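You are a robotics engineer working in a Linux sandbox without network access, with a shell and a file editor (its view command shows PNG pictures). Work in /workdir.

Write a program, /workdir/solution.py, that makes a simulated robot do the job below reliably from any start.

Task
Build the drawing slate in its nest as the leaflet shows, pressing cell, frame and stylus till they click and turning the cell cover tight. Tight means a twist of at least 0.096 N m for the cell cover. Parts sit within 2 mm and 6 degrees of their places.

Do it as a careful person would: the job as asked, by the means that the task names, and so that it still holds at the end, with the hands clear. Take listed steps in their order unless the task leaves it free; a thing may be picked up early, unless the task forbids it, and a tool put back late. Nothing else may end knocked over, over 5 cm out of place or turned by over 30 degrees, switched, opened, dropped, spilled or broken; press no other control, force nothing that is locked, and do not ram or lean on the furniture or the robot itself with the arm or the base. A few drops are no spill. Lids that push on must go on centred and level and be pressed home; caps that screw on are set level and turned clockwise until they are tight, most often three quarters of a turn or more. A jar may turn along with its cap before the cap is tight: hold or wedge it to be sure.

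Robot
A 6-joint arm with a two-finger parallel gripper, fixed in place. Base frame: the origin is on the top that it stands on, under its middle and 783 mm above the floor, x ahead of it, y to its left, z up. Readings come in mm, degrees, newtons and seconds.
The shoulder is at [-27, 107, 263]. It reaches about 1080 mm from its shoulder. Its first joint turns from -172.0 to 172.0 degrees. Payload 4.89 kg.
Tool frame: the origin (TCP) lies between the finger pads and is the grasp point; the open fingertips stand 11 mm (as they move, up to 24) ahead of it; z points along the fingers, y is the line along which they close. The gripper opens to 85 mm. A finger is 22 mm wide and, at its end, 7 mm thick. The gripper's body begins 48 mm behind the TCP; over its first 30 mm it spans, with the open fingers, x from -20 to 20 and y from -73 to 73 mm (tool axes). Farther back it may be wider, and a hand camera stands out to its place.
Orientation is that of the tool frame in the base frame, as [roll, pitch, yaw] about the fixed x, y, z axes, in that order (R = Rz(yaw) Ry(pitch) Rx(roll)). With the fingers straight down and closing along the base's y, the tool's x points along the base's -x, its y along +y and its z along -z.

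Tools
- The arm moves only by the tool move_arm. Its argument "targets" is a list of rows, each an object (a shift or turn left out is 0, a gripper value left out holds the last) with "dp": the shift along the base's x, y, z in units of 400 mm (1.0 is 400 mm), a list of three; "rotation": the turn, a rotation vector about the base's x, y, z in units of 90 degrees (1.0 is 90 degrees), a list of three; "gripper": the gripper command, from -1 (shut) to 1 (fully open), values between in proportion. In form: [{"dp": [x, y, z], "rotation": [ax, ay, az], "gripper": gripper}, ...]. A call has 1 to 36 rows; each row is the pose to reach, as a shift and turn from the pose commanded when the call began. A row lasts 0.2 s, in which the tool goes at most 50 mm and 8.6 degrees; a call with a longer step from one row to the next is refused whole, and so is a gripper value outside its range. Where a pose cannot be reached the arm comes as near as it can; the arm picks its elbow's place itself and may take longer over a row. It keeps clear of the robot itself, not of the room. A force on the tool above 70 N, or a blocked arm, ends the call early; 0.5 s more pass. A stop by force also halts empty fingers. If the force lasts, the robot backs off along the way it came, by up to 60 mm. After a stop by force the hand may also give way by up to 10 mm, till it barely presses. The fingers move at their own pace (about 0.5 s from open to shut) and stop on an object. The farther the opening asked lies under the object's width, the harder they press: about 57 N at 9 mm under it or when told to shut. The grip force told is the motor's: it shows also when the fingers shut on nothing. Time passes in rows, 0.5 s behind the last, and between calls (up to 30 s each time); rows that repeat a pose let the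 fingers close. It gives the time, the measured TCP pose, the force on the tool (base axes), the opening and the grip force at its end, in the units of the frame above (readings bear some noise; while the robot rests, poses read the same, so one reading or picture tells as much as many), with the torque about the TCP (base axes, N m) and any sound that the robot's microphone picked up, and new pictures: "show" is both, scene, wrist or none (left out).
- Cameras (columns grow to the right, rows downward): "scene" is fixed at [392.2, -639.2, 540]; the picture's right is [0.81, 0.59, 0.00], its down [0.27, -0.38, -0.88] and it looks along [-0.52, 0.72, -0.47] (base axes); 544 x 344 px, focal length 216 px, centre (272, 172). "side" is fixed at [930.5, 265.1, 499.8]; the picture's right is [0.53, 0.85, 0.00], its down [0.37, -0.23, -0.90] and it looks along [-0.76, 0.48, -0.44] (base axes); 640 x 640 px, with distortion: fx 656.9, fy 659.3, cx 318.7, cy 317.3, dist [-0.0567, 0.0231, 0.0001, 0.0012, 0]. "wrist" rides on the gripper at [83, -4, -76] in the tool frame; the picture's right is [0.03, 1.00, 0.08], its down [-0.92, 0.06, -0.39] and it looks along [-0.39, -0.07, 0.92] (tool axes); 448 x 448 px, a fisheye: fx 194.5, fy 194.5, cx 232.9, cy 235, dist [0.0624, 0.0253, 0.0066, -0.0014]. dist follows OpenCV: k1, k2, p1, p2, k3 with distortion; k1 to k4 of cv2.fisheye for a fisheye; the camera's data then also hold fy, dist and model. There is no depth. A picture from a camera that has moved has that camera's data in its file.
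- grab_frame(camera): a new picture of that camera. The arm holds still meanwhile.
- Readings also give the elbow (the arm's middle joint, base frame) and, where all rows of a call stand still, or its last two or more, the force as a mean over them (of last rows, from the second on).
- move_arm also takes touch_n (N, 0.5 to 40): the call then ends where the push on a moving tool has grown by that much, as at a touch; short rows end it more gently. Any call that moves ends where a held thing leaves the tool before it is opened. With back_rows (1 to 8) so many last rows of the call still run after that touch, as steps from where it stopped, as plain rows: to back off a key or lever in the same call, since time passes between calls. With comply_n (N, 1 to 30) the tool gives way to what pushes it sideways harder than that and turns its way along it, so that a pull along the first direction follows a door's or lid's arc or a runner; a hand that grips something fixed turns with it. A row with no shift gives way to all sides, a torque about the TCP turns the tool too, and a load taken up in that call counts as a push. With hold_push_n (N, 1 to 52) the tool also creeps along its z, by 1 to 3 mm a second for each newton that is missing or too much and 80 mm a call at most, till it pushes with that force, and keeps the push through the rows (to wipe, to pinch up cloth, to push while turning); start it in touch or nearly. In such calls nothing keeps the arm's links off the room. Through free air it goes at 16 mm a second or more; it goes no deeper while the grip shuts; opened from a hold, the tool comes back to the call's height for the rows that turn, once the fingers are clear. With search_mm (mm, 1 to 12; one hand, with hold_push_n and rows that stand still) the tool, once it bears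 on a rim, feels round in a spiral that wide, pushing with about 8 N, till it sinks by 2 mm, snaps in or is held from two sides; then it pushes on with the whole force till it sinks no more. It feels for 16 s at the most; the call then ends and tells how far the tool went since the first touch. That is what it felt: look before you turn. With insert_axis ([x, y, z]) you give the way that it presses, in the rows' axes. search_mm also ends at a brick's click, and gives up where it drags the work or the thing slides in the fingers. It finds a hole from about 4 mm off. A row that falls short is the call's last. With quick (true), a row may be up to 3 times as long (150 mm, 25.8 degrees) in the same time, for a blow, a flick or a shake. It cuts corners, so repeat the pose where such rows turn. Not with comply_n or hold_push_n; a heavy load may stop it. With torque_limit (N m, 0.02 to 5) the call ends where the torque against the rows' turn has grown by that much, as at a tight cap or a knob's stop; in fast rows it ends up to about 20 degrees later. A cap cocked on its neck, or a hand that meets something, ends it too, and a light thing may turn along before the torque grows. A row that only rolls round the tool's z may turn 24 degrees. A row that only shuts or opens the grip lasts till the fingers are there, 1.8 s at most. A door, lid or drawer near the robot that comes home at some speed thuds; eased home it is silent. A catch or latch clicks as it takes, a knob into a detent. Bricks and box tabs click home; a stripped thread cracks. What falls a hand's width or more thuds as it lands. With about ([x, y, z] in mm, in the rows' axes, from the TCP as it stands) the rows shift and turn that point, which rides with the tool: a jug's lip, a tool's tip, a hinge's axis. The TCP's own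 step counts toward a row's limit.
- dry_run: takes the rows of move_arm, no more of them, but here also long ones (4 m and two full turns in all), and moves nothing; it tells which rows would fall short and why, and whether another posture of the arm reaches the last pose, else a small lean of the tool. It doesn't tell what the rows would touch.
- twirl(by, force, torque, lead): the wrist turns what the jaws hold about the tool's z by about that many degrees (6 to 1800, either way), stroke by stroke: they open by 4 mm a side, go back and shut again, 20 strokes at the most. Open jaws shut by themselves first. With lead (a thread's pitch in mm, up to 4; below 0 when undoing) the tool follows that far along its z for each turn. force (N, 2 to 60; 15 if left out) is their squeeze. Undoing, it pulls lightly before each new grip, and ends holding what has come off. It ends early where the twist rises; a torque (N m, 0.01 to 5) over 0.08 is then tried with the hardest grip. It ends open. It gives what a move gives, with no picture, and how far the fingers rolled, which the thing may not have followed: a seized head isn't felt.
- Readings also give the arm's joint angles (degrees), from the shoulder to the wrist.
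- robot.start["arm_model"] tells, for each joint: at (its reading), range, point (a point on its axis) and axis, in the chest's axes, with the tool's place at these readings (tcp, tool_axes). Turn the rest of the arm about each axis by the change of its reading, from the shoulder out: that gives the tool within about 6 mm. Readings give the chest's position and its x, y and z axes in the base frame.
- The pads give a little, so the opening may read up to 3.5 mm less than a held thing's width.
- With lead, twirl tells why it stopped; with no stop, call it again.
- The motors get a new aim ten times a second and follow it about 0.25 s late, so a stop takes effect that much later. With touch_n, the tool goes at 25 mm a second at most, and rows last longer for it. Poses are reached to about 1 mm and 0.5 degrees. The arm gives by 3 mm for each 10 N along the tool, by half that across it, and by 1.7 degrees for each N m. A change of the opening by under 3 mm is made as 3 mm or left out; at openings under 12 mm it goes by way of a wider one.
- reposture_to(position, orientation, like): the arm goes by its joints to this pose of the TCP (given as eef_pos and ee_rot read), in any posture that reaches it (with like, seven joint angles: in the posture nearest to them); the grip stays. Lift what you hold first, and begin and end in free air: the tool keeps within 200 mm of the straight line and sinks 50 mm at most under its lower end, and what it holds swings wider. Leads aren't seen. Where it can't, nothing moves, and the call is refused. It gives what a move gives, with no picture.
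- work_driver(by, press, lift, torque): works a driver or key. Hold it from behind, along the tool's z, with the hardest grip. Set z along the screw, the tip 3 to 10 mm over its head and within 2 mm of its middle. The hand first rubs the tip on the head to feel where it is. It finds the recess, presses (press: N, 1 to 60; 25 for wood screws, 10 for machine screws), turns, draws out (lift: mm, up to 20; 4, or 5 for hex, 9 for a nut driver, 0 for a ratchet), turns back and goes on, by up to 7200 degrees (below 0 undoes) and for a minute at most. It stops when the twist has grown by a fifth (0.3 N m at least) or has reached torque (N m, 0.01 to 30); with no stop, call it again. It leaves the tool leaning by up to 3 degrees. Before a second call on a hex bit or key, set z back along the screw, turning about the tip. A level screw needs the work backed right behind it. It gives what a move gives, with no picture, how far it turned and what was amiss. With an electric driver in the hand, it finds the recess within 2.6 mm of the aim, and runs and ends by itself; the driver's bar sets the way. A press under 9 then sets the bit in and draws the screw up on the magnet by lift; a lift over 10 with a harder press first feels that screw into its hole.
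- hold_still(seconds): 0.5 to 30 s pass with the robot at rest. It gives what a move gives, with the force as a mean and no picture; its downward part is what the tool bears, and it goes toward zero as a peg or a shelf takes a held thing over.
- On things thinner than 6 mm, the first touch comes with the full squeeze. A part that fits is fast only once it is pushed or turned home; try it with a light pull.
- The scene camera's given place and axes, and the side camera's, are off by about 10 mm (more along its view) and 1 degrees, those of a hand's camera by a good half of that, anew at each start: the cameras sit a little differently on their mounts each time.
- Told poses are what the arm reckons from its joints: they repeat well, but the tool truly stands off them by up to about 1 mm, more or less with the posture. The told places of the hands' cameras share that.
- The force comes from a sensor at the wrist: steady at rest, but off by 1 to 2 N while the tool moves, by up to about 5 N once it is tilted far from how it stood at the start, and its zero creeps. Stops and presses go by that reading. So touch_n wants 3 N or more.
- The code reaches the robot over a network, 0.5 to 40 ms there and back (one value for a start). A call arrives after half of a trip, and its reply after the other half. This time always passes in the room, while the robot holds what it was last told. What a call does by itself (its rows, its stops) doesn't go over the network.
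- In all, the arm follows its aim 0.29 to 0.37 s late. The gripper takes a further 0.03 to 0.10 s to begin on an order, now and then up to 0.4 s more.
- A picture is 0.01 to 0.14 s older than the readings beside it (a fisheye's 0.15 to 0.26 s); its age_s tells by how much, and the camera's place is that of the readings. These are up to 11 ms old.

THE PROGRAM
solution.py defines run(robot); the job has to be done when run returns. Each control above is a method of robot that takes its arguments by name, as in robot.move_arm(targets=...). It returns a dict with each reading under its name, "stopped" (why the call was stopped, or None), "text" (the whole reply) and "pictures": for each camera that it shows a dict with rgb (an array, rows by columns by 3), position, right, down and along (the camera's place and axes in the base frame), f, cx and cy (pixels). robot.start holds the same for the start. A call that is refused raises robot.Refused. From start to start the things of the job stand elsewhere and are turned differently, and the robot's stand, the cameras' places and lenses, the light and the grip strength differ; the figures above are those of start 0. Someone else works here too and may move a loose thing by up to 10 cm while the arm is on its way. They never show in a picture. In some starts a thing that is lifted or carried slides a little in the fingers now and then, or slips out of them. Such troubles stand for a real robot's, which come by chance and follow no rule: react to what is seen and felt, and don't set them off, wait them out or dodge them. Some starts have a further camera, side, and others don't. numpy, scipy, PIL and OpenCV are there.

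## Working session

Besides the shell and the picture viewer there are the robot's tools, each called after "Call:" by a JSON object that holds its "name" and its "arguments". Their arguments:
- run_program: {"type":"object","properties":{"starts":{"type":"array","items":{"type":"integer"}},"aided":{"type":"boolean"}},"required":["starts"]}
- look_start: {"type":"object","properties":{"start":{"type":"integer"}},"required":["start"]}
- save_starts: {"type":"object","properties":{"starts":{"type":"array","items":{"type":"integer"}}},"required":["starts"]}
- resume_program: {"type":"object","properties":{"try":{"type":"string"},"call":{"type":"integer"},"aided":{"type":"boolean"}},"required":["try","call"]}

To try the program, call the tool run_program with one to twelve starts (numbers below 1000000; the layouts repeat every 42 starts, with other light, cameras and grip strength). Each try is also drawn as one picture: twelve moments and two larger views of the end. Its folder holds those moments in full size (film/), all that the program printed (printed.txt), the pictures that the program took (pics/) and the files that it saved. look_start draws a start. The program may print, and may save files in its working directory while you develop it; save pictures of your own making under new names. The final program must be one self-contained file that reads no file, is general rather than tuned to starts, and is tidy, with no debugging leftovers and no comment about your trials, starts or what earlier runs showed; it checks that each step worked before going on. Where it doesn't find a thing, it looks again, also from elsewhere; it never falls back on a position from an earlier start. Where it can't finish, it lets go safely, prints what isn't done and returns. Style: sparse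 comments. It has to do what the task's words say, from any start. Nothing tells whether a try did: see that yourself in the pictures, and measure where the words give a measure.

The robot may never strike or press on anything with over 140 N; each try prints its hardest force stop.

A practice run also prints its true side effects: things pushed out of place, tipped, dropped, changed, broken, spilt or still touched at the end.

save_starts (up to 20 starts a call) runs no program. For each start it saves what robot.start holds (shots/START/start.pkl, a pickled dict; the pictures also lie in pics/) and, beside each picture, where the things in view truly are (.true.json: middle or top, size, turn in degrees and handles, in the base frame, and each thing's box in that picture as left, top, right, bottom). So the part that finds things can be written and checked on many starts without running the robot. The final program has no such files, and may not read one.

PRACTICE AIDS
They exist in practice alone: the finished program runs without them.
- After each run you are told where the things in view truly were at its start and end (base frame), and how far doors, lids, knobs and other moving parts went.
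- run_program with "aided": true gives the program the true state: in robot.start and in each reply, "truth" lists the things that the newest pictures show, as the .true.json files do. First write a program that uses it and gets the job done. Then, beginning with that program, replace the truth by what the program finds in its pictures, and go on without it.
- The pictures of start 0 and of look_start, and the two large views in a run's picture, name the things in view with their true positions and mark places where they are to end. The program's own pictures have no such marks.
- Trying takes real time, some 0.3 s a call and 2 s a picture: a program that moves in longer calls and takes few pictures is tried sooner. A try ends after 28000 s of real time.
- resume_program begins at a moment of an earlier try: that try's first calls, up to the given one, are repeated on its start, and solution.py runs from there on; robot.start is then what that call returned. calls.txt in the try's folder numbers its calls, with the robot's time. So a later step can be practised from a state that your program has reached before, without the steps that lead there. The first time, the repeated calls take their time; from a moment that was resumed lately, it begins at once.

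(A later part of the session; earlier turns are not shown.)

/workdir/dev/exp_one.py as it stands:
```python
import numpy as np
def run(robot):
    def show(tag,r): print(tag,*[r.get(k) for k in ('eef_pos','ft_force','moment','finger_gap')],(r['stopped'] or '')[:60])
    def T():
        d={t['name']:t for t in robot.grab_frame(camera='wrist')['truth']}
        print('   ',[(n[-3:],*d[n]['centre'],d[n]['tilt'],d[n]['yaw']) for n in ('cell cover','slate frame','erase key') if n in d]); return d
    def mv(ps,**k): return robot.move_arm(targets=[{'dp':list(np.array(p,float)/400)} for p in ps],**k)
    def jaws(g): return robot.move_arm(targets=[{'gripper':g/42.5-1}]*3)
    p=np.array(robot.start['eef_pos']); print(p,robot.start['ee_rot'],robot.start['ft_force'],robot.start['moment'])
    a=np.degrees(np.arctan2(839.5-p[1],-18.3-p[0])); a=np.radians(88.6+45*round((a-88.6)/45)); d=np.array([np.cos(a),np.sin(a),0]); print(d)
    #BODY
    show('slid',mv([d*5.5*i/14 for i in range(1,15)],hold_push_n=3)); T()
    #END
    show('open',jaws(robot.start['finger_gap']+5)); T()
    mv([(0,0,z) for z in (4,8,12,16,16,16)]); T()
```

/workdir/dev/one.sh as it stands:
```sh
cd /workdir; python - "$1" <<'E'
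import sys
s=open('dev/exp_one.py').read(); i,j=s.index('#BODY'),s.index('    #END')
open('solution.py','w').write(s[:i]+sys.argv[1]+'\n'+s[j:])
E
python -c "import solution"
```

```bash
cd /workdir && cat src/c_arm.py src/d1_bench.py
```

```text
# ---------------------------------------------------------------- arm

GIVE = 0.29  # mm for each newton along the tool


class Arm:
    """Moves the tool, keeping track of the commanded pose that the rows refer to."""

    def __init__(self, robot):
        self.robot, self.reply = robot, robot.start
        self.aim = self.pose
        self.mount, self.balance = Pose(), 1.0
        self.room = lambda points: np.full(len(points), np.inf)
        self.exits = lambda point: []
        model = robot.start["arm_model"]
        point, axis = np.array(model["point"], float), np.array(model["axis"], float)
        self.shoulder = point[0] + robot.start["chest position"]
        self.offset = (point[6] - point[0]) @ axis[1]
        self.span = sum(norm(np.cross(point[b] - point[a], axis[1])) for a, b in ((1, 3), (3, 4)))
        self.wrist = abs((point[6] - point[4]) @ axis[5])
        self.hand = abs((model["tcp"] - point[5]) @ axis[6])
        camera = robot.start["pictures"]["wrist"]
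        lens = self.pose.inv() @ Pose(camera["position"], np.c_[camera["right"], camera["down"], camera["along"]])
        self.eye, housing = lens.p, lens(-14 * UP)
        self.balls = np.array([[0, 0, z, 39] for z in range(-100, -290, -20)] + [[*housing, 28], [50, 0, -105, 18]]
                              + [[-50, y, z, 11] for y in (-7, 7) for z in (-85, -97, -108)]
                              + [[0, y, -62, 24] for y in (-15, 15)], float)
        self.underside = np.r_[lens(corners(range(-21, 22, 3), range(-21, 22, 3), [2])),
                               corners(range(-60, -35, 3), range(-15, 16, 3), [-74])]
        self.load = np.zeros((0, 4))
        self.sounds = ""

    @property
    def pose(self):
        return tool_pose(self.reply)

    @property
    def gap(self):
        return self.reply["finger_gap"]

    @property
    def tip(self):
        """Height of the fingertips' lowest corner."""
        return self.pose(corners((-11, 11), [0], [tip_length(self.gap)]))[:, 2].min()

    def bearing(self, p):
        """Angle of the first joint that brings the wrist over p."""
        v = np.asarray(p) - self.shoulder
        return heading(v) - np.degrees(np.arcsin(min(1.0, self.offset / np.hypot(*v[:2]))))

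    def posture(self, pose):
        """Spare reach (mm) and the last joint's angle at a pose."""
        along = pose.R[:, 2]
        centre = pose.p - self.hand * along
        out, side, _ = turn([0, 0, self.bearing(centre)]).T
        link = unit(np.cross(along, side))
        arm = centre - self.wrist * link - self.shoulder
        roll = np.degrees(np.arctan2(np.cross(pose.R[:, 0], link) @ along, -pose.R[:, 0] @ link))
        stretch = np.hypot(arm @ out, arm[2])
        return min(self.span - stretch, stretch - 190), roll

    def clearance(self, pose, gap):
        finger = np.linspace([0, 42 + gap / 10, -62, 23], [0, gap / 2 + 3, tip_length(gap) - 7, 13], 5)
        finger[-1, 3] = 4
        balls = np.r_[self.balls, self.load, finger, finger * [1, -1, 1, 1]]
        return np.min(self.room(pose(balls[:, :3])) - balls[:, 3]) - 5

    def strain(self, pose, gap=0.0, rises=(0,)):
        """Grows as a pose, or one so far above it, nears the arm's limits or the leaflet; infinite beyond them."""
        spare, roll = self.posture(pose)
        room = min(self.clearance(pose.shifted(rise * UP), gap) for rise in rises)
        margins = np.array([spare - 8, 168 - abs(roll), 2 * room])
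        return np.inf if margins.min() < 0 else np.maximum(0, 20 - margins).sum() / 3 + abs(roll) / 60

    def allows(self, pose, gap=0.0, rises=(0,)):
        return self.strain(pose, gap, rises) < np.inf

    def line(self, a, b, step=45.0, spin=8.0):
        """Poses from a to b, rolling the way that the last joint's range permits."""
        def split(pose):
            lean = swing(-UP, pose.R[:, 2])
            roll = wrap(heading(-turn(-lean) @ pose.R[:, 0]) - self.bearing(pose.p))
            return np.r_[pose.p, lean, roll + self.bearing(pose.p)]
        a, b = split(a), split(b)
        count = max(1, int(np.ceil(max(norm((b - a)[:3]) / step, norm((b - a)[3:]) * 1.1 / spin))))
        return [Pose(x[:3], turn(x[3:6]) @ down(x[6])) for x in np.linspace(a, b, count + 1)[1:]]

    def follow(self, poses, gap=None, **options):
        """Runs the poses as rows; tells why the arm stopped early, if it did."""
        for first in range(0, len(poses), 36):
            part = poses[first:first + 36]
            rows = [{"dp": ((q.p - self.aim.p) / 400).tolist(),
                     "rotation": (turn_of(q.R @ self.aim.R.T) / 90).tolist()} for q in part]
            if gap is not None:
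                rows = [dict(row, gripper=float(np.clip(gap / 42.5 - 1, -1, 1))) for row in rows]
            try:
                self.reply = self.robot.move_arm(targets=rows, **options)
            except self.robot.Refused as refusal:
                raise Trouble(str(refusal)) from refusal
            self.sounds += str(self.reply.get("heard", ""))
            short = [line for line in self.reply["text"].splitlines() if "out of reach" in line]
            stopped = self.reply["stopped"] or " ".join(short)
            self.aim = self.pose if stopped else part[-1]
            if "left the tool" in stopped and len(self.load):
                raise Trouble("it slipped out of the fingers")
            if stopped:
                return stopped
        return ""

    def through(self, poses, gap=None, step=45.0):
        """Moves through free air."""
        rows = [q for a, b in zip([self.aim] + poses, poses) for q in self.line(a, b, step)]
        stopped = self.follow(rows + rows[-1:] * 2, gap)
        if norm(self.pose.p - self.aim.p) > 1.3 or norm(turn_of(self.pose.R @ self.aim.R.T)) > 1:
            self.aim = self.pose
        if stopped:
            raise Trouble(stopped)

    def travel(self, goal, level, gap=None):
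        """Goes up to the level, over to the goal round the leaflet, and down."""
        start, end = (q.shifted(UP * max(0.0, level - q.p[2])) for q in (self.aim, goal))
        narrow, wide = sorted((self.gap, self.gap if gap is None else gap))
        if wide > narrow + 2 and start.p[2] > self.aim.p[2] + 1:
            self.through([start])

        def margin(route, gap=narrow):
            rows = [q for a, b in zip(route, route[1:]) for q in self.line(a, b, 15, 10)]
            return min(0.0, *(min(self.clearance(q, gap), self.posture(q)[0] - 4) for q in rows))
        if margin([start, end, goal], wide) == 0:
            return self.through([start, end, goal], gap)
        ways = [(start.p, end.p), (start.p, start.p), (end.p, end.p)]
        ways += itertools.product([start.p] + self.exits(start.p), [end.p] + self.exits(end.p))
        route = max(([start, Pose(a, start.R), Pose(b, end.R), end] for a, b in ways), key=margin)
        if margin(route + [goal]) < margin([start, start]) - 6:
            raise Trouble("there is no way for the arm")
        self.through(route, gap if gap == narrow else None)
        self.through([end, end, goal], gap)

    def settle(self, goal, gap=None):
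        """Comes to a pose closely; the joints ignore tiny steps, so each try starts from a little way off."""
        for count, angle in enumerate((90, 270, 45, 225, 135, 315, 0, 180)):
            aside = goal.shifted(turn([0, 0, self.bearing(goal.p) + angle]) @ [2, 0, 3])
            self.through([aside, aside, goal], gap, 20)
            if apart(goal.p, self.pose.p) < 0.3 + 0.05 * count:
                break

    def shift(self, by, step=20.0, **options):
        return self.follow(self.line(self.aim, self.aim.shifted(by), step), **options)

    def feel(self, depth, step=1.2, up=UP):
        """Tells whether sinking met something; the sensor is noisy on the move, so an early touch has to repeat."""
        end = self.aim.p @ up - depth
        touched = self.shift(-depth * up, step, touch_n=3.5)
        if touched and self.aim.p @ up > end + 5:
            touched = self.shift((end - self.aim.p @ up) * up, step, touch_n=3.5) or self.pose.p @ up > end + 3
        return bool(touched)

    def sink(self, goal, up=UP):
        """Feels its way down to just the goal's height; tells whether it met something."""
        for _ in range(3):
            short = (self.pose.p - goal.p) @ up
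            if short > 0.3 and self.feel(short, 1.5, up):
                return True
        return False

    def jaws(self, gap):
        self.follow([self.aim] * 3, gap)

    def push(self, force, poses=None, **options):
        """Bears down with a force; the commanded pose then lies deeper than the tool by the arm's give."""
        stopped = self.follow(poses or [self.aim] * 6, hold_push_n=force, **options)
        along = self.aim.R[:, 2]
        unloaded = self.pose.p - GIVE * np.array(self.reply["ft_force"])
        self.aim = self.aim.shifted(along * ((unloaded - self.aim.p) @ along))
        return stopped

    def slide(self, force, by, step=0.4, **options):
        self.push(force)
        self.push(force, self.line(self.aim, self.aim.shifted(by), step), **options)

    def look(self):
        picture = self.robot.grab_frame(camera="wrist")["pictures"]["wrist"]
        return View(picture, self.pose, self.gap, self.mount, self.balance)


# ---------------------------------------------------------------- the bench and where things are on it

HAND_YAWS = range(-165, 166, 15)


def box_distance(points, half):
    """Signed distance from a box about the origin."""
    beyond = abs(points) - half
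    return norm(np.maximum(beyond, 0), axis=-1) + np.minimum(beyond.max(-1), 0)


@dataclass(eq=False)
class Sighting:
    part: Part
    pose: Pose
    views: list = None

    def distance(self, points, axes=3):
        half = self.part.size / 2
        return box_distance((self.pose.inv()(points) - half * UP)[..., :axes], half[:axes]).min()

    @property
    def outline(self):
        return self.pose(self.part.shape.edges[::3, 0])

    @property
    def upturned(self):
        """Whether it shows its underside: a key's has no chamfer, and a cell's or a cover's is blank."""
        if self.part.name == "key" and not self.part.body:
            return np.mean([face_width(view, self.part, self.pose) for view in self.views]) > 0.83
        return self.part.name in ("cell", "cover") and max(unevenness(view, self.pose) for view in self.views) < 0.035

    def bareness(self, view):
        """The share of its top's place where the blue back, the green board or a dark hole shows instead."""
        spots = np.vstack([circle(20) * size / 20 for size in (0.2, 0.4, 0.55)])
        red, green, blue = view.sample(view.project(self.pose(np.c_[spots, np.ones(len(spots))] * self.part.size))).T
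        return np.mean((np.maximum(green, blue) > 1.15 * red + 3) | (red < 110 * bool(self.part.colour)))


class Bench:
    """Finds the nest, the leaflet and the loose parts with the hand camera."""

    def __init__(self, arm):
        self.arm, arm.mount = arm, Pose()
        self.leads, self.seated, self.posts, self.strayed, self.surveys = {}, [], [], set(), 0
        self.slate = self.find_nest()
        arm.room, arm.exits = self.room_unseen, self.exits
        views = self.study_nest()
        self.parts = make_parts(self.scale)
        self.survey(views)

    @property
    def level(self):
        return self.slate.p[2] + 60

    def find_nest(self):
        arm = self.arm
        ahead = arm.bearing(arm.pose.p)
        for bearing in np.clip(ahead + np.array([0, 35, 70, 15, -35, -70]), -165, 165):
            over = arm.shoulder * [1, 1, 0] + turn([0, 0, bearing]) @ [590, arm.offset, 330]
            with suppress(Trouble):
                arm.travel(Pose(over, down(bearing) @ turn([0, -15, 0])), 200)
                slate = spot_nest(arm.look())
                if slate:
                    return slate
        raise Trouble("the nest was not found")

    def room_unseen(self, points):
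        """Distance from all the space beyond the nest's far end, where the leaflet stands."""
        x, y, z = self.slate.inv()(points).T
        return np.max([95 - x, (0.5 * z - 110 - y) * 0.89, z - 285], 0)

    def exits(self, point):
        """Places to back away to from the leaflet."""
        x, y, z = self.slate.inv()(point)
        return list(self.slate([(min(x, -50), y, z), (-100, -140, z), (x - 40, min(y, -190), z)]))

    def study_nest(self):
        arm = self.arm

        def view(x, y, height, yaw):
            R = down(self.slate.yaw + yaw)
            pose = Pose(self.slate([x, y, height]) - R @ arm.eye * [1, 1, 0], R)
            arm.travel(pose.shifted(min(0, arm.clearance(pose, 85)) * self.slate.R[:, 0]), self.level + 10, 85)
            return arm.look()
        views = [view(-40, -10, 120, 0)]
        arm.balance, self.slate = white_balance(views[0]), spot_nest(views[0]) or self.slate
        views += [view(0, 30, 60, -90), view(-60, 0, 60, 0), view(0, -30, 60, 90)]
        self.slate, k, _ = calibrate(views, self.slate)
        arm.travel(Pose(self.slate([-18 * k, 26 * k, 46]), down(self.slate.yaw)), self.level, 0)
        if not arm.feel(50, 1.8):
            raise Trouble("the slate's back was not felt where it was seen")
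        arm.push(3)
        rise = arm.tip - FLOOR * k - self.slate.p[2]
        self.slate, arm.mount.p = self.slate.shifted(rise * UP), arm.mount.p + rise * views[0].told.R[2]
        views += [view(-28, 78, 42, -70), view(-45, 0, 42, 0), view(-28, -78, 42, 70)]
        self.slate, self.scale, match = calibrate(views, self.slate, level_known=True)
        if match < 0.3:
            raise Trouble("the slate's back was not made out")
        return views

    def look_at(self, point, height, above=1.0, yaws=HAND_YAWS):
        """A picture with the camera (1) or the fingers (0) above a point, as nearly as the room allows."""
        arm, options = self.arm, []
        bearing = arm.bearing(point)
        out, side, _ = turn([0, 0, bearing]).T
        for yaw, lean, short in itertools.product(yaws, (0, 10, 20, 30), (0, 25, -40, 60, -100, 120)):
            R = turn(-lean * side) @ down(bearing + yaw)
            over = point - short * out - R @ (above * arm.eye + (1 - above) * 30 * UP)
            pose = Pose([*over[:2], self.slate.p[2] + height], R)
            cost = lean / 3 + abs(short) / 3 + norm(turn_of(R @ arm.aim.R.T)) / 60 + arm.strain(pose, 85)
            options.append((cost, pose))
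        for cost, pose in sorted(options, key=lambda option: option[0])[:60:12]:
            if cost < np.inf:
                with suppress(Trouble):
                    arm.travel(pose, self.level, 85)
                    return arm.look()
        raise Trouble("a place could not be looked at")

    def survey(self, nest_views=()):
        """Looks the bench over and notes where each part may be; each round looks from other places."""
        step = np.array([-45, 35, 0]) * (0, 1, -1)[self.surveys % 3]
        self.surveys += 1
        views = []
        for place in ((-10, 30), (-190, 30), (-350, 20), (-330, -140), (-130, -150), (20, -160), (170, -180)):
            with suppress(Trouble):
                views.append(self.look_at(self.slate([*place, 0] + step), 115))
        if nest_views:
            beyond = [self.slate @ spun(yaw, (118, -85, -8)) for yaw in range(-8, 9, 2)]
            corner, _ = search([*nest_views, *views], LEAFLET, beyond, 30, 2)
            self.to_leaflet = (corner @ Pose(R=turn([-28, 0, 0]))).inv()
            self.arm.room = lambda points: box_distance(self.to_leaflet(points) - [230, 2, 160], [230, 5, 165])
        for name, part in self.parts.items():
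            hits = [(score - apart(pose.p, view.pose.p) / 2500, pose) for view in views if self.wanted(name)
                    for guise in self.looks(name) for score, pose in spot(view, guise, self.slate.p[2], self.free)]
            self.leads[name] = []
            for _, pose in sorted(hits, key=lambda hit: -hit[0]):
                if all(norm(pose.p - lead.pose.p) > 25 for lead in self.leads[name]):
                    self.leads[name].append(Sighting(part, pose))
            del self.leads[name][5:]

    def wanted(self, name):
        return (2 if name == "magnet" else 1) - sum(seen.part.name == name for seen in self.seated)

    def looks(self, name):
        return [self.parts[name]] + (guises(self.parts[name]) if name in self.strayed else [])

    def others(self, seen):
        """The other loose parts, each where it most likely lies."""
        return [lead for name, leads in self.leads.items() for lead in leads[name == seen.part.name:self.wanted(name)]]

    def free(self, part, eye, points):
        """Where a loose part may be seen: not in the leaflet's drawings, on the belt, or in what only looks like it."""
        a, b = self.to_leaflet(eye), self.to_leaflet(points)
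        crossing = a + (b - a) * a[1] / (a[1] - b[..., 1:2] + 1e-9)
        free = (a[1] * b[..., 1] > 0) | (crossing[..., 0] < 0) | (crossing[..., 2] < 0)
        eye, points = self.slate.inv()(eye), self.slate.inv()(points)

        def ground(z):
            return (eye + (points - eye) * (z - eye[2]) / (points[..., 2:] - eye[2]))[..., :2]
        for seen in self.seated:
            if seen.part.name in ("magnet", "cell") and not part.shape.tone.any():
                top = self.slate.inv()(seen.pose(5 * UP))
                free &= norm(ground(top[2]) - top[:2], axis=-1) > seen.part.size[0] / 2 + 4
        for z in (-8, 2):
            beyond = (abs(ground(z)) - self.parts["frame"].size[:2] / 2).max(-1)
            if part.colour in (is_orange, is_glaring, is_yellow):
                free &= (beyond < 0) | (beyond > 23)
            elif part.name == "key":
                free &= beyond < 38
        return free & (points[..., 1] < 150 + part.size[0] / 2) & (points[..., 1] > -290)

    def inspect(self, part, near, seat=None):
        """Looks closely for a part about a point, or just at a seat, and measures it."""
        height, pocket = 45 + part.size[0] / 4, self.slate @ Pose(np.multiply(SLIDER_SEAT, self.scale))
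        if part.name == "slider" and not self.wanted("frame") and apart(near, pocket.p) < 9:
            return self.inspect_slot(part, pocket)
        for _ in range(2):
            top = self.look_at(near, height)
            hits = []
            for level in (near[2], *(self.slate.p[2] + np.array([6, -7]))):
                hits += [(score - apart(pose.p, near) / 300, pose)
                         for score, pose in spot(top, part, level, self.free) if score > part.fair]
            if part.name == "magnet":
                cell = self.parts["cell"]
                crosses = [pose.p for score, pose in spot(top, cell, near[2], self.free) if score > cell.fair + 0.05]
                hits = [hit for hit in hits if all(apart(hit[1].p, p) > 12 for p in crosses)]
            if seat:
                hits = [hit for hit in hits if apart(hit[1].p, seat.p) < 25] or [(0, seat)]
            if not hits:
                return None
            rough = max(hits, key=lambda hit: hit[0])[1]
            near, off = rough.p, apart(rough.p, near)
            if off < 25:
                break
        views = [top, self.look_at(near, height, above=0)]
        posture, pose, match = measure(views, part, rough)
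        if match.min() < 0.45 and match.max() > part.sure:
            now = heading(-self.arm.pose.R[:, 0]) - self.arm.bearing(near)
            with suppress(Trouble):
                views.append(self.look_at(near, height, 0, [yaw for yaw in HAND_YAWS if abs(wrap(yaw - now)) > 65]))
                posture, pose, match = measure(views, part, rough)
        LOG("inspect", part.name, self.slate.inv()(pose.p), wrap(pose.yaw - self.slate.yaw), pose.tilt, match, bool(posture.body), sight=Sighting(posture, pose, views))
        second, best = np.sort(match)[-2:]
        credible = 0.35 * second + 0.65 * best > part.sure and second > 0.15 and pose.p[2] > self.slate.p[2] - 14
        return Sighting(posture, pose, views) if credible else None

    def inspect_slot(self, part, pocket):
        """Measures the slider by what shows of it above the frame, upright or cocked toward either end."""
        views, fits = [self.look_at(pocket.p, 48, 0, [yaw]) for yaw in (-90, 90, 0)], []
        for lean in (0, -27, 27):
            pose = pocket @ Pose(12.8 * UP, turn([0, lean, 0])) @ Pose((-9.7 if lean else -12.8) * UP)
            shape = part.shape.only(lambda *at: pose(np.transpose(at))[:, 2] > pocket.p[2] + 14 * self.scale)
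            pose, match = refine(views, shape, pose, (1.5, 0.7, 3, 2), part.colour)
            fits.append((match.mean(), Sighting(replace(part, shape=shape), pose, views)))
        match, seen = max(fits, key=lambda fit: fit[0])
        LOG("slot", np.array([fit[0] for fit in fits]), sight=seen)
        return seen if match > 0.35 and seen.bareness(views[0]) < 0.5 else None

    def find(self, name):
        for again in range(4):
            if again:
                self.survey()
            leads = self.leads[name]
            while leads:
                near = leads.pop(0).pose.p
                for seen in filter(None, (self.inspect(guise, near) for guise in self.looks(name))):
                    leads.insert(0, seen)
                    x, y, z = self.slate.inv()(seen.pose.p)
                    if (x < -110 or y < -80) and 3 < z < 8.5 and seen.pose.tilt < 3:
                        self.posts += [seen.pose(self.scale * post @ np.eye(2, 3)) for post in SUPPORTS.get(name, [])]
                    return seen
            if again:
                self.strayed.add(name)
        raise Missing(f"the {name} was not found")

    def trays(self, seen):
        """Points of the pale parts trays that lie round a part."""
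        view, level = seen.views[0], self.slate.p[2] - 2.3
        plan = Plan(view, Pose([*seen.pose.p[:2], level]), seen.part.size[0] + 70, 0.35)
        pale = np.uint8(is_grey(plan.rgb) & (plan.rgb.min(-1) > 115) & plan.clear)
        own = cv2.convexHull(np.int32(plan.cells(view.on_level(view.project(seen.outline), level))))
        cv2.polylines(cv2.fillConvexPoly(pale, own, 0), [own], True, 0, 8)
        return plan.points[cv2.morphologyEx(pale, cv2.MORPH_OPEN, disc(3)) > 0]

    def relief(self, seen):
        """All else on the bench, as a function that tells how deep points reach into it and into a margin round it."""
        k, to_map = self.scale, (self.slate @ Pose([-560, -340, 0])).inv()
        back = self.parts["frame"].size[:2]
        flats = [(outline * k, z * k) for outline, z in RELIEF] + [(oblong(*back + 40), -2), (oblong(*back + 10), 1.7)]
        flats = [self.slate(np.c_[outline, np.full(len(outline), z)]) for outline, z in flats] + self.posts
        for thing in self.others(seen) + self.seated:
            points = thing.part.shape.edges[:, 0]
            levels = np.round(points[:, 2])
            flats += [thing.pose(points[levels == z]) + (0 if thing.views else 6) * UP for z in np.unique(levels)]
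        ground = min(-2.3, to_map(seen.outline)[:, 2].min(), to_map(seen.pose.p)[2])
        heights = np.full((1200, 1900), ground, np.float32)

        def cells(points):
            x, y, _ = np.int32(2 * to_map(points).T + 0.5)
            return np.clip(y, 0, 1199), np.clip(x, 0, 1899)
        if seen.views:
            heights[cells(self.trays(seen))] = -2.3
        for flat in sorted(map(to_map, flats), key=lambda flat: flat[:, 2].max()):
            cv2.fillConvexPoly(heights, cv2.convexHull(np.int32(np.round(2 * flat[:, :2]))), flat[:, 2].max())
        heights = np.dstack([heights, cv2.dilate(heights, disc(3))])

        def depths(points):
            slope = -2 * self.arm.room(points)[:, None] - (6, 2)
            return np.maximum(slope, heights[cells(points)] - to_map(points)[:, 2:]).max(0)
        return depths
```

```bash
cd /workdir && cat src/b2_parts.py src/b3_spot.py
```

```text
# ---------------------------------------------------------------- the parts (mm, at nominal size, from their feet)

FLOOR = 2.45
SLIDER_SEAT = (16, -37.8, FLOOR)
LIGHT, DARK, BLUE, GREEN, YELLOW, RED = (1, 1, 1), (-1, -1, -1), (0, 0, 1), (-0.7, 1, -0.7), (1, 1, -2), (2, -1, -1)


def crest(outline, z, tone=LIGHT, hole=False):
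    """The upper edge alone of a wall."""
    return loft(outline, (z - 1, z), solid=False, hole=hole, sharp=True, tone=tone).only(lambda x, y, h: h > z - 0.1)


def ring(outer, inner, z, tone=LIGHT):
    return crest(outer, z, tone) + crest(inner, z, tone, hole=True)


def tube(outer, inner, heights, tone):
    return loft(circle(outer), heights, solid=False, tone=tone) + loft(circle(inner), heights, hole=True, tone=tone)


RIM = crest(oblong(149.8, 91.7, 7), 8.5, BLUE)
RIBS = (crest(oblong(2.2, 56), 9).at((-61, 0, 0)) + crest(oblong(2.2, 56), 9).at((25, 0, 0))
        + crest(oblong(146.3, 88.2, 5.3), 8.5, hole=True))
for x, y in ((-40, -26), (4, 26)):
    RIBS += ring(circle(23), circle(20.5), 5.5).at((x, 0, 0)) + crest(oblong(15.8, 1.9), 6.6).at((53, y, 0))
LEAFLET = crest(oblong(300, 340, step=4), 2, BLUE).at((150, 170, 0)).only(lambda x, y, z: (x < 100) & (y < 150))
RELIEF = [(oblong(2.2, 56) + [x, 0], 9) for x in (-61, 25)] + [(circle(23) + [x, 0], 5.5) for x in (-40, 4)]
RELIEF += [(oblong(150, 92), FLOOR), (oblong(19, 12) + [16, -37.8], 9)]
for x, y in itertools.product((-1, 1), repeat=2):
    RELIEF += [(oblong(2, 92) + [74 * x, 0], 8.5), (oblong(150, 2) + [0, 45 * y], 8.5),
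               (oblong(2, 10) + [50.4 * x - 18, 27 * y], 13), (oblong(10, 2) + [46 * x - 18, 31.3 * y], 13),
               (circle(4) + [66.2 * x, 37.1 * y], 12.2), (circle(3) + [53 + 10.5 * x, -3.25], 12.2),
               (oblong(16, 2) + [53, 26 * y], 6.6)]
SUPPORTS = {"magnet": [circle(11)], "cell": [circle(12)], "board": [oblong(20, 6) + [0, y] for y in (-21, 21)],
            "screen": [oblong(6, 42) + [x, 0] for x in (-29, 29)]}


@dataclass
class Grip:
    at: tuple           # the point midway between the fingertips
    yaw: float
    width: float
    spare: float        # how much higher the fingers would still hold
    cost: float = 0.0
    seats: bool = True  # whether the fingers have room to open at the seat


@dataclass
class Part:
    """A part as it rests on one face."""
    name: str
    size: tuple
    shape: Shape
    period: int             # the turn that leaves it the same, 0 if it is round
    grips: list
    yaws: range = range(1)  # the turns to try when matching it
    colour: object = None
    fair: float = 0.5       # the score from which a rough match counts
    sure: float = 0.42      # the share of its edges that a close fit has to find
    sunk: float = 0.0       # how much of it the seat hides
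    falls: tuple = ()       # the turns that lay it on a side
    body: Pose = None       # its own frame, if it lies on its side

    def scaled(self, k):
        grips = [replace(grip, at=np.multiply(grip.at, k), width=grip.width * k) for grip in self.grips]
        size = np.multiply(self.size, k)
        return replace(self, size=size, shape=self.shape.at(scale=k), sunk=self.sunk * k, grips=grips)

    def seated(self):
        shape = self.shape.only(lambda x, y, z: (z >= self.sunk) | (abs(self.shape.edges[:, 1, 2]) < 0.1))
        shape.edges[:, 0, 2] = np.maximum(shape.edges[:, 0, 2], self.sunk)
        return replace(self, shape=shape, falls=())

    def postures(self):
        lying = []
        for axis in self.falls:
            R = turn(axis)
            size = abs(R) @ self.size
            body = Pose(UP * size[2] / 2 - R[:, 2] * self.size[2] / 2, R)
            grips = [Grip(share * size * UP, yaw, width, 0.22 * size[2], cost)
                     for yaw, width in ((0, size[1]), (90, size[0])) for share, cost in ((0.22, 0), (0.42, 20))]
            lying.append(replace(self, size=size, shape=self.shape.at(body.p, R), period=360, yaws=range(0, 180, 10),
                                 body=body, grips=grips))
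        return [self] + lying


def round_grips(at, width, spare, cost=0.0):
    return [Grip(at, yaw, width, spare, cost) for yaw in range(0, 180, 15)]


def make_parts(k):
    stroke = crest(oblong(10, 1.7, step=0.7), 3.3, DARK).only(lambda x, y, z: abs(x) > 1)
    cell = loft(circle(20), (0, 3.2)) + stroke + stroke.at(R=turn([0, 0, 90]))
    magnet = loft(circle(18), (0, 0.6, 4.4, 5), (0.6, 0, 0, 0.6))
    board = (loft(oblong(30, 62, 1.5), (0, 1.6), tone=GREEN) + tube(24.7, 21.5, (1.6, 3.6), DARK).at((0, 15.5, 0))
             + tube(18.7, 16.1, (1.6, 4.6), LIGHT).at((0, -18.2, 0)))
    screen = crest(oblong(94, 55.7), 4, DARK)
    slider = loft(oblong(14, 7, step=1.2), (0, 1.1, 15, 17), (0.6, 0, 0, 1), tone=RED)
    key = loft(circle(14), (0, 11.2, 12.6), (0, 0, 1.2), tone=(3, -1, -3))
    frame = loft(oblong(150, 91.7, 7, 3), (0, 5.6, 6.6), (0, 0, 1.2), solid=False, tone=YELLOW)
    for hole, x, y in ((oblong(88.5, 50, step=3), -18, 0), (circle(23.7), 53, 15.5), (circle(16.8), 53, -18.2),
                       (oblong(17, 9.4), 16, -37.8)):
        frame += loft(hole, (4.8, 6.6), hole=True, tone=YELLOW).at((x, y, 0))
    fin = loft(oblong(25, 4.7, step=1.2), (5.8, 13.6), sharp=True, tone=LIGHT).only(lambda x, y, z: z > 13)
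    cover = loft(circle(28.2), (3.5, 5.8)) + fin
    stylus = loft(circle(8), (-47, -37.5, 45, 47), (3.3, 0, 0, 1.3), tone=(-2, 1, 1)).at((0, 0, 4), turn([0, 90, 0]))
    board_grips = ([Grip((x, 0, -3.3), 0, 62, 1.8, abs(x + 3.3)) for x in (-3.3, -7, 0)]
                   + [Grip((x, 0, -0.6), 0, 62, 0.8, 35) for x in (-3.3, -12, 8)]
                   + [Grip((0, y, -0.6), 90, 30, 0.8, 45, seats=False) for y in (0, -14, 14)]
                   + round_grips((0, -18.2, 1.2), 18.7, 1.0, 70))
    slider_grips = [Grip((0, 0, 9), 0, 7, 2.5), Grip((0, 0, 9), 90, 14, 2, 8)]
    screen_grips = [Grip((x, 0, -2), 0, 58, 3, abs(x) / 3) for x in (0, -8, 8, -18, 18)]
    rails = (-6, -35.4), (-20, -35.4), (-40, -35.4), (-6, 35.4), (-28, 35.4)
    frame_grips = [Grip((x, y, 1.7), 0, 20.9, 2, abs(x) / 10) for x, y in rails]
    frame_grips.append(Grip((-68.6, 0, 1.7), 90, 12.8, 2, 8))
    stylus_grips = [Grip((x, 0, 0.8), 0, 8, 1.8, abs(x) / 4) for x in (0, -12, 12)]
    parts = [
        Part("magnet", (18, 18, 5), magnet, 0, round_grips((0, 0, 0.2), 18, 1.5), sunk=2),
        Part("board", (30, 62, 4.6), board, 360, board_grips, range(0, 360, 5), fair=0.27),
        Part("cell", (20, 20, 3.2), cell, 0, round_grips((0, 0, -1.3), 20, 2.0), range(0, 90, 15), fair=0.33, sunk=1.5),
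        Part("slider", (14, 7, 17), slider, 180, slider_grips, range(0, 180, 10), is_red, sunk=5.5,
             falls=((0, 90, 0), (90, 0, 0))),
        Part("key", (14, 14, 12.6), key, 0, round_grips((0, 0, 2.5), 14, 4), colour=is_orange, sure=0.47, sunk=3,
             falls=((0, 90, 0),)),
        Part("screen", (96, 58, 4), screen, 180, screen_grips, range(0, 180, 3), fair=0.6, sure=0.62),
        Part("frame", (150, 92, 6.6), frame, 360, frame_grips, range(0, 360, 180), is_yellow, sure=0.28),
        Part("cover", (28, 28, 13.6), cover, 0, round_grips((0, 0, 1), 28.2, 2.2), range(0, 180, 12), fair=0.4,
             sure=0.5),
        Part("stylus", (94, 8, 8), stylus, 360, stylus_grips, range(0, 360, 180), is_teal),
    ]
    return {part.name: part.scaled(k) for part in parts}


def guises(part):
    """Further ways to make out a part that has fallen on its face, or on something of its own shade."""
    blank = {"shape": part.shape.only(lambda *_: ~part.shape.tone.any(1)), "yaws": range(1)}
    changes = {"magnet": [{"fair": 0.3}],
               "board": [{"fair": 0.15}],
               "cell": [dict(blank, sure=0.47)],
               "key": [{"colour": is_glaring}, {"colour": None, "fair": 0.2}],
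               "screen": [{"fair": 0.2}],
               "cover": [dict(blank, sure=0.62)],
               "stylus": [{"colour": partial(tinted, hue=182, spread=14, saturation=0.3), "fair": 0.35}],
               "frame": [{"colour": partial(tinted, hue=hue, spread=20, saturation=0.25)} for hue in (58, 64)]}
    return [replace(part, **change) for change in changes.get(part.name, [])]


def is_red(rgb):
    return tinted(rgb, 355, 20, 0.5)


def is_orange(rgb):
    return tinted(rgb, 32, 20, 0.45)


def is_glaring(rgb):
    return is_orange(rgb) | tinted(rgb, 32, 14, 0.3, 150) | tinted(rgb, 56, 20, 0.15, 240)


def is_yellow(rgb):
    return tinted(rgb, 56, 20, 0.25)


def is_teal(rgb):
    return tinted(rgb, 182, 20, 0.38, 95) | tinted(rgb, 182, 20, 0.2, 150)


def is_green(rgb):
    return tinted(rgb, 150, 28, 0.35, 55)


def is_grey(rgb):
    return rgb.min(-1) > 0.72 * rgb.max(-1)


def is_blue(rgb):
    return tinted(rgb, 220, 30, 0.35)


def calibrate(views, rough, level_known=False):
    """Fits the back's pose and size together with the camera's seat on the hand."""
    mount = views[0].mount
    slate, seat, scale = rough, Pose(mount.p, mount.R), 1.0
    spread = [4, 4, 8, 0.5, 0.5, 0.5, 8, 8, 0 if level_known else 2, 0.03, 0.03, 3, 0.04]
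    stages = (RIM, is_blue, (24, 16, 12, 9, 6, 4, 3)), (RIM + RIBS, None, (4, 3, 3, 2, 2, 1.5, 1.5))
    for shape, inside, reaches in stages:
        def build(x):
            mount.p, mount.R = seat.p + x[:3], seat.R @ turn(x[3:6])
            return shape.at(slate.p + x[6:9], turn(x[9:12]) @ slate.R, scale + x[12])
        x, found = fit(views, build, spread, inside, reaches)
        slate, seat, scale = Pose(slate.p + x[6:9], turn(x[9:12]) @ slate.R), Pose(mount.p, mount.R), scale + x[12]
    return slate, scale, found.min()


def refine(views, shape, pose, spread, inside=None, reaches=(4, 3, 2, 1.5)):
    """Fits a pose; spread is how far it may be out sideways, upward, in tilt and in yaw."""
    def moved(x):
        return Pose(pose.p + x[:3], pose.R @ turn(x[3:]))

    def build(x):
        return shape.at(moved(x).p, moved(x).R)
    x, found = fit(views, build, np.repeat(spread, (2, 1, 2, 1)), inside, reaches)
    return moved(x), found


# ---------------------------------------------------------------- spotting parts

def sweep(plan, shape, yaws):
    """How well a shape's upper edges match at each place of a plan, and at which yaw."""
    smooth = cv2.GaussianBlur(plan.rgb if shape.tone.any() else plan.rgb @ VIVID, (0, 0), 0.7)
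    slopes = np.stack([cv2.Sobel(smooth, -1, *order, scale=0.25) for order in ((1, 0), (0, 1))])
    size = np.sqrt((slopes ** 2).sum((0, 3))) + 10
    tones, kinds, counts = np.unique(shape.tone, axis=0, return_inverse=True, return_counts=True)
    maps, scores, pad, n = {}, [], int(60 / plan.step), len(size)
    for yaw in yaws:
        sums = np.zeros((len(tones), n, n), np.float32)
        for (point, _, *faces), kind in zip(shape.edges @ turn([0, 0, yaw]).T, kinds.ravel()):
            way, tone = round(heading(sum(faces)) / 15) % 24, np.float32(unit(tones[kind]))
            if (way, kind) not in maps:
                across, along = np.tensordot(np.float32(turn([0, 0, 180 - 15 * way])[:2, :2]), slopes, 1)
                step = (across @ tone if tone.any() else norm(across, axis=-1)) - 0.7 * norm(along, axis=-1)
                maps[way, kind] = np.pad(np.maximum(-0.2, step / size) * plan.clear / np.float32(counts[kind]), pad)
            column, row = np.int32(np.round(point[:2] / plan.step)) + pad
            sums[kind] += maps[way, kind][row:row + n, column:column + n]
        scores.append(np.sqrt(np.maximum(sums, 0)).mean(0) ** 2)
    return np.max(scores, 0), np.array(yaws)[np.argmax(scores, 0)]


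def spot(view, part, level, free):
    """Where the part may lie on about that level, as rough poses with their scores."""
    shape = part.shape.only(lambda x, y, z: part.shape.shown(1e4 * UP)[0])
    top = part.size[2] * 0.7 if part.colour else shape.edges[:, 0, 2].mean()
    height = view.pose.p[2] - level - top
    plan = Plan(view, Pose([*view.pose.p[:2], level + top]), 2.2 * height, height / 160)
    plan.clear &= free(part, view.pose.p, plan.points)
    results = []
    if part.colour:
        mask = cv2.medianBlur(np.uint8(part.colour(plan.rgb)), 3)
        for operation in (cv2.MORPH_CLOSE, cv2.MORPH_OPEN):
            mask = cv2.morphologyEx(mask, operation, disc(1.9 / plan.step))
        area = part.size[0] * part.size[1]
        for blob in blobs(plan, mask > 0, area / 8, area * 4):
            if part.name == "key" and view.sample(view.project([blob.p])).max() < 125:  # brown shade, not orange
                continue
            miss = min(abs(np.log(np.sort(p.size[:2]) / (blob.width, blob.length))).sum() for p in part.postures())
            results.append((np.exp(-0.7 * miss), Pose(blob.p - top * UP, turn([0, 0, blob.yaw]))))
        return sorted(results, key=lambda result: -result[0])

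    def share(mask, size):
        return cv2.blur(np.float32(mask), (int(size / plan.step) | 1,) * 2)
    scores, yaws = sweep(plan, shape.only(lambda x, y, z: np.arange(len(x)) % (len(x) // 90 + 1) == 0), part.yaws)
    if part.name == "board":
        scores *= share(is_green(plan.rgb), 28) > 0.15
    elif part.name == "key":
        scores *= share(is_orange(plan.rgb), 8) > 0.85
    else:
        scores *= share(is_grey(plan.rgb), part.size[1] * 0.6) > 0.85
        scores *= (part.name == "cover") | (share(is_yellow(plan.rgb), 30) < 0.35)
    for _ in range(4):
        _, score, _, cell = cv2.minMaxLoc(scores)
        results.append((score, Pose(plan.place(cell) - top * UP, turn([0, 0, yaws[cell[::-1]]]))))
        cv2.circle(scores, cell, int(12 / plan.step), 0, -1)
    return [result for result in results if result[0] > part.fair / 2]


def levelled(part, pose):
    """The same pose, but with no roll about the stylus's own axis."""
    if part.name != "stylus":
        return pose
    side = unit(np.cross(UP, pose.R[:, 0]))
    R = np.array([pose.R[:, 0], side, np.cross(pose.R[:, 0], side)]).T
    return Pose(pose(UP * part.size[2] / 2) - R[:, 2] * part.size[2] / 2, R)


def polish(views, part, pose):
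    """Fits a part from close by; a tilt is taken only where it plainly fits better."""
    flat, flat_found = refine(views, part.shape, pose, (1.5, 1.5, 0, 4))
    free, free_found = refine(views, part.shape, pose, (1.5, 1.5, 6, 4))
    if part.size[0] > 80 or free_found.mean() > flat_found.mean() + 0.08:
        return levelled(part, free), free_found
    return flat, flat_found


def propped(views, part, pose, found):
    """Tries whether a part that matches poorly leans on something."""
    middle = pose(UP * part.size[2] / 2)
    ray = unit(views[0].pose.p - middle)
    poses = [Pose(middle + rise * ray, turn(tilt * turn([0, 0, way])[0]) @ pose.R) @ Pose(-UP * part.size[2] / 2)
             for tilt in (10, 20, 32, 45) for way in range(0, 360, 30) for rise in range(-6, 7, 2)]
    leaning, better = refine(views, part.shape, search(views, part.shape, poses, 2, 1)[0], (1.5, 1.5, 8, 8))
    return (leaning, better) if better.mean() > max(0.55, found.mean() + 0.12) else (pose, found)


def measure(views, part, rough):
    """The posture, pose and match of a part that the first of several views has spotted."""
    def best(shape, poses, reach):
        return search(views, shape, poses, reach, 1)[0]
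    ray = (rough.p - views[0].pose.p) / (rough.p - views[0].pose.p)[2]
    levels = [rough.shifted(ray * rise) for rise in range(-14, 21, 2)]
    if part.name == "frame":
        starts = [(part, refine(views, part.shape, rough @ spun(yaw), (4, 6, 8, 5), part.colour, (14, 14, 10, 7, 4))[0])
                  for yaw in part.yaws]
    elif part.name == "stylus":
        slants = [q @ Pose(R=turn([0, angle, 0])) for q in levels for angle in range(-15, 16, 5)]
        axis, _ = polish(views, part, best(part.shape, slants, 3))
        ends = part.shape.only(lambda x, y, z: abs(x) > 0.38 * part.size[0])
        starts = [(part, best(ends, [axis @ spun(yaw, (x, 0, 0)) for x in range(-25, 26)], 0)) for yaw in part.yaws]
    else:
        starts = []
        for posture in part.postures():
            yaws = posture.yaws if part.falls or part.colour else [0]
            starts.append((posture, best(posture.shape, [q @ spun(yaw) for q in levels for yaw in yaws], 2)))
    if part.name == "screen":
        starts.append((part, refine(views, part.shape, starts[0][1], (4, 6, 10, 5), None, (12, 12, 9, 6, 4))[0]))
    results = [(posture, *polish(views, posture, pose)) for posture, pose in starts]
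    if part.size[0] < 80 and all(found.mean() < 0.68 for _, _, found in results):
        results = [(result[0], *propped(views, *result)) for result in results]
    return max(results, key=lambda r: r[2].mean() + search(views, r[0].shape, [r[1]], 0, 1)[1])


def sag(view, part, pose):
    """How far a held part has slid down from a pose; the fingers' shadow may spoil its colours."""
    shape = part.shape + Shape(part.shape.edges, part.shape.traits * [1, 0, 0, 0])
    return max(np.arange(0, 7, 0.5), key=lambda z: search([view], shape, [pose.shifted(-z * UP)], 0, 1)[1] - z / 80)


def unevenness(view, pose):
    """How much the middle of a part differs from a smooth shading; a plus sign or a fin makes it large."""
    grid = corners(range(-5, 6), range(-5, 6), [1])
    shade = view.sample(view.project(pose(grid + 3 * UP))).mean(1)
    return np.std(shade - grid @ np.linalg.lstsq(grid, shade, rcond=None)[0]) / shade.mean()


def face_width(view, part, pose):
    """The share of a round part's width over which its top is evenly coloured."""
    rays = turn(np.outer(range(0, 360, 10), UP))[:, None, :, 0] * np.arange(0, 0.7, 0.01)[:, None]
    colours = view.sample(view.project(pose((rays + UP) * part.size)))[..., :2]
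    steps = norm(colours[:, 25:] - colours[:, :25].mean((0, 1)), axis=-1)
    radii = 0.25 + np.cumprod(steps < 16 + steps.max(1, keepdims=True) / 10, 1).sum(1) / 100
    return np.percentile(radii[:18] + radii[18:], 15)


def chamfer_vote(view, part, pose):
    """Positive where the outline of a lying part has its blunted corners at the end that the pose says."""
    ways = turn(np.outer(np.arange(0, 360, 3), UP))[:, :2, 0]

    def lopsidedness(outline):
        extent = (outline @ ways.T).max(0) + (outline @ ways.T).min(0)
        return extent - ways @ np.linalg.lstsq(ways, extent, rcond=None)[0]
    outlines = [view.project((pose @ spun(yaw))(part.shape.edges[:, 0])) for yaw in (0, 180)]
    middle = view.project(pose(UP * part.size[2] / 2))
    radii = (((np.vstack(outlines) - middle) @ ways.T).max(0) / np.maximum(ways @ ways.T, 1e-3)).min(1)
    offsets = np.arange(-3.5, 3.01, 0.25)
    reds = view.sample(middle + (radii[:, None] + offsets)[..., None] * ways[:, None])[..., 0]
    falls = np.maximum(0, -np.diff(reds)) ** 2
    radii += falls @ (offsets[1:] - 0.125) / (falls.sum(1) + 1e-6)
    said, other, seen = map(lopsidedness, outlines + [middle + radii[:, None] * ways])
    return (2 * seen - said - other) @ (said - other) / ((said - other) @ (said - other))
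```

```bash
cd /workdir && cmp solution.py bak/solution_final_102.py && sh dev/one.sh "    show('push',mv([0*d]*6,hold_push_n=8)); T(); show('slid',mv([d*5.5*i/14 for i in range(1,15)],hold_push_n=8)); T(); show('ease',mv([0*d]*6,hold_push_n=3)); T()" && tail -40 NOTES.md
```

```text
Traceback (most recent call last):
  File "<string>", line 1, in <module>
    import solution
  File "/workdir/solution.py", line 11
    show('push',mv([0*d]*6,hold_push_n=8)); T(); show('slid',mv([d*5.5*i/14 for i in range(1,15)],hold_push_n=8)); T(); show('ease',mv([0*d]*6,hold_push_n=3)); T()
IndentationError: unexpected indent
```

Call:
{"name": "resume_program", "arguments": {"try": "102_start12616", "call": 484, "aided": true}}

```text
start 12616: the program crashed; ended at 905 s after 0 calls; force stops 0; side effects: slate lid is still touched; picture: runs/105_start12616/film.png
truly, at the start (base frame, mm): round magnet middle [145.0, 920.0, 13.0], turned 73.0 degrees; round magnet middle [140.0, 813.0, 13.0], turned -79.0 degrees; slate circuit board middle [70.0, 593.0, 14.0], turned -117.0 degrees; erase key middle [76.0, 684.0, 4.0], turned 89.0 degrees; lock slider middle [114.0, 666.0, 6.0], turned -116.0 degrees; screen panel middle [68.0, 477.0, 14.0], turned -84.0 degrees; coin cell middle [137.0, 705.0, 12.0], turned -85.0 degrees; slate frame middle [-98.0, 457.0, 12.0], turned 124.0 degrees; cell cover middle [197.0, 835.0, 4.0], turned 166.0 degrees; stylus middle [0.0, 636.0, 8.0], turned 65.0 degrees; slate parts board middle [31.0, 523.0, 7.0], turned 86.0 degrees
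truly, at the end (base frame, mm): erase key middle [18.0, 839.0, 21.0], turned 133.0 degrees; lock slider middle [37.0, 799.0, 17.0], turned -92.0 degrees; screen panel middle [-3.0, 766.0, 17.0], turned -91.0 degrees; slate frame middle [-3.0, 784.0, 22.0], turned 89.0 degrees; cell cover middle [-19.0, 845.0, 30.0], turned 70.0 degrees; stylus middle [0.0, 636.0, 8.0], turned 65.0 degrees; slate back middle [-3.0, 784.0, 13.0], turned 89.0 degrees; small parts board middle [142.0, 835.0, 4.0], turned 89.0 degrees; slate leaflet middle [-7.0, 1094.0, 129.0], turned 89.0 degrees; battery middle [-302.0, 940.0, 7.0], turned -97.0 degrees; front shell middle [-315.0, 897.0, 8.0], turned 81.0 degrees; toy handle number three middle [-313.0, 942.0, 4.0], turned -97.0 degrees; slate parts board middle [31.0, 523.0, 7.0], turned 86.0 degrees; battery middle [-281.0, 612.0, 7.0], turned -88.0 degrees; toy handle number two middle [-292.0, 611.0, 4.0], turned -88.0 degrees; front shell middle [-288.0, 567.0, 8.0], turned 90.0 degrees
Traceback (most recent call last):
  File "solution.py", line 11
    show('push',mv([0*d]*6,hold_push_n=8)); T(); show('slid',mv([d*5.5*i/14 for i in range(1,15)],hold_push_n=8)); T(); show('ease',mv([0*d]*6,hold_push_n=3)); T()
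IndentationError: unexpected indent
```

```bash
cd /workdir && sh dev/one.sh "show('push',mv([0*d]*6,hold_push_n=8)); T(); show('slid',mv([d*5.5*i/14 for i in range(1,15)],hold_push_n=8)); T(); show('ease',mv([0*d]*6,hold_push_n=3)); T()"
```

```text
(no output)
```

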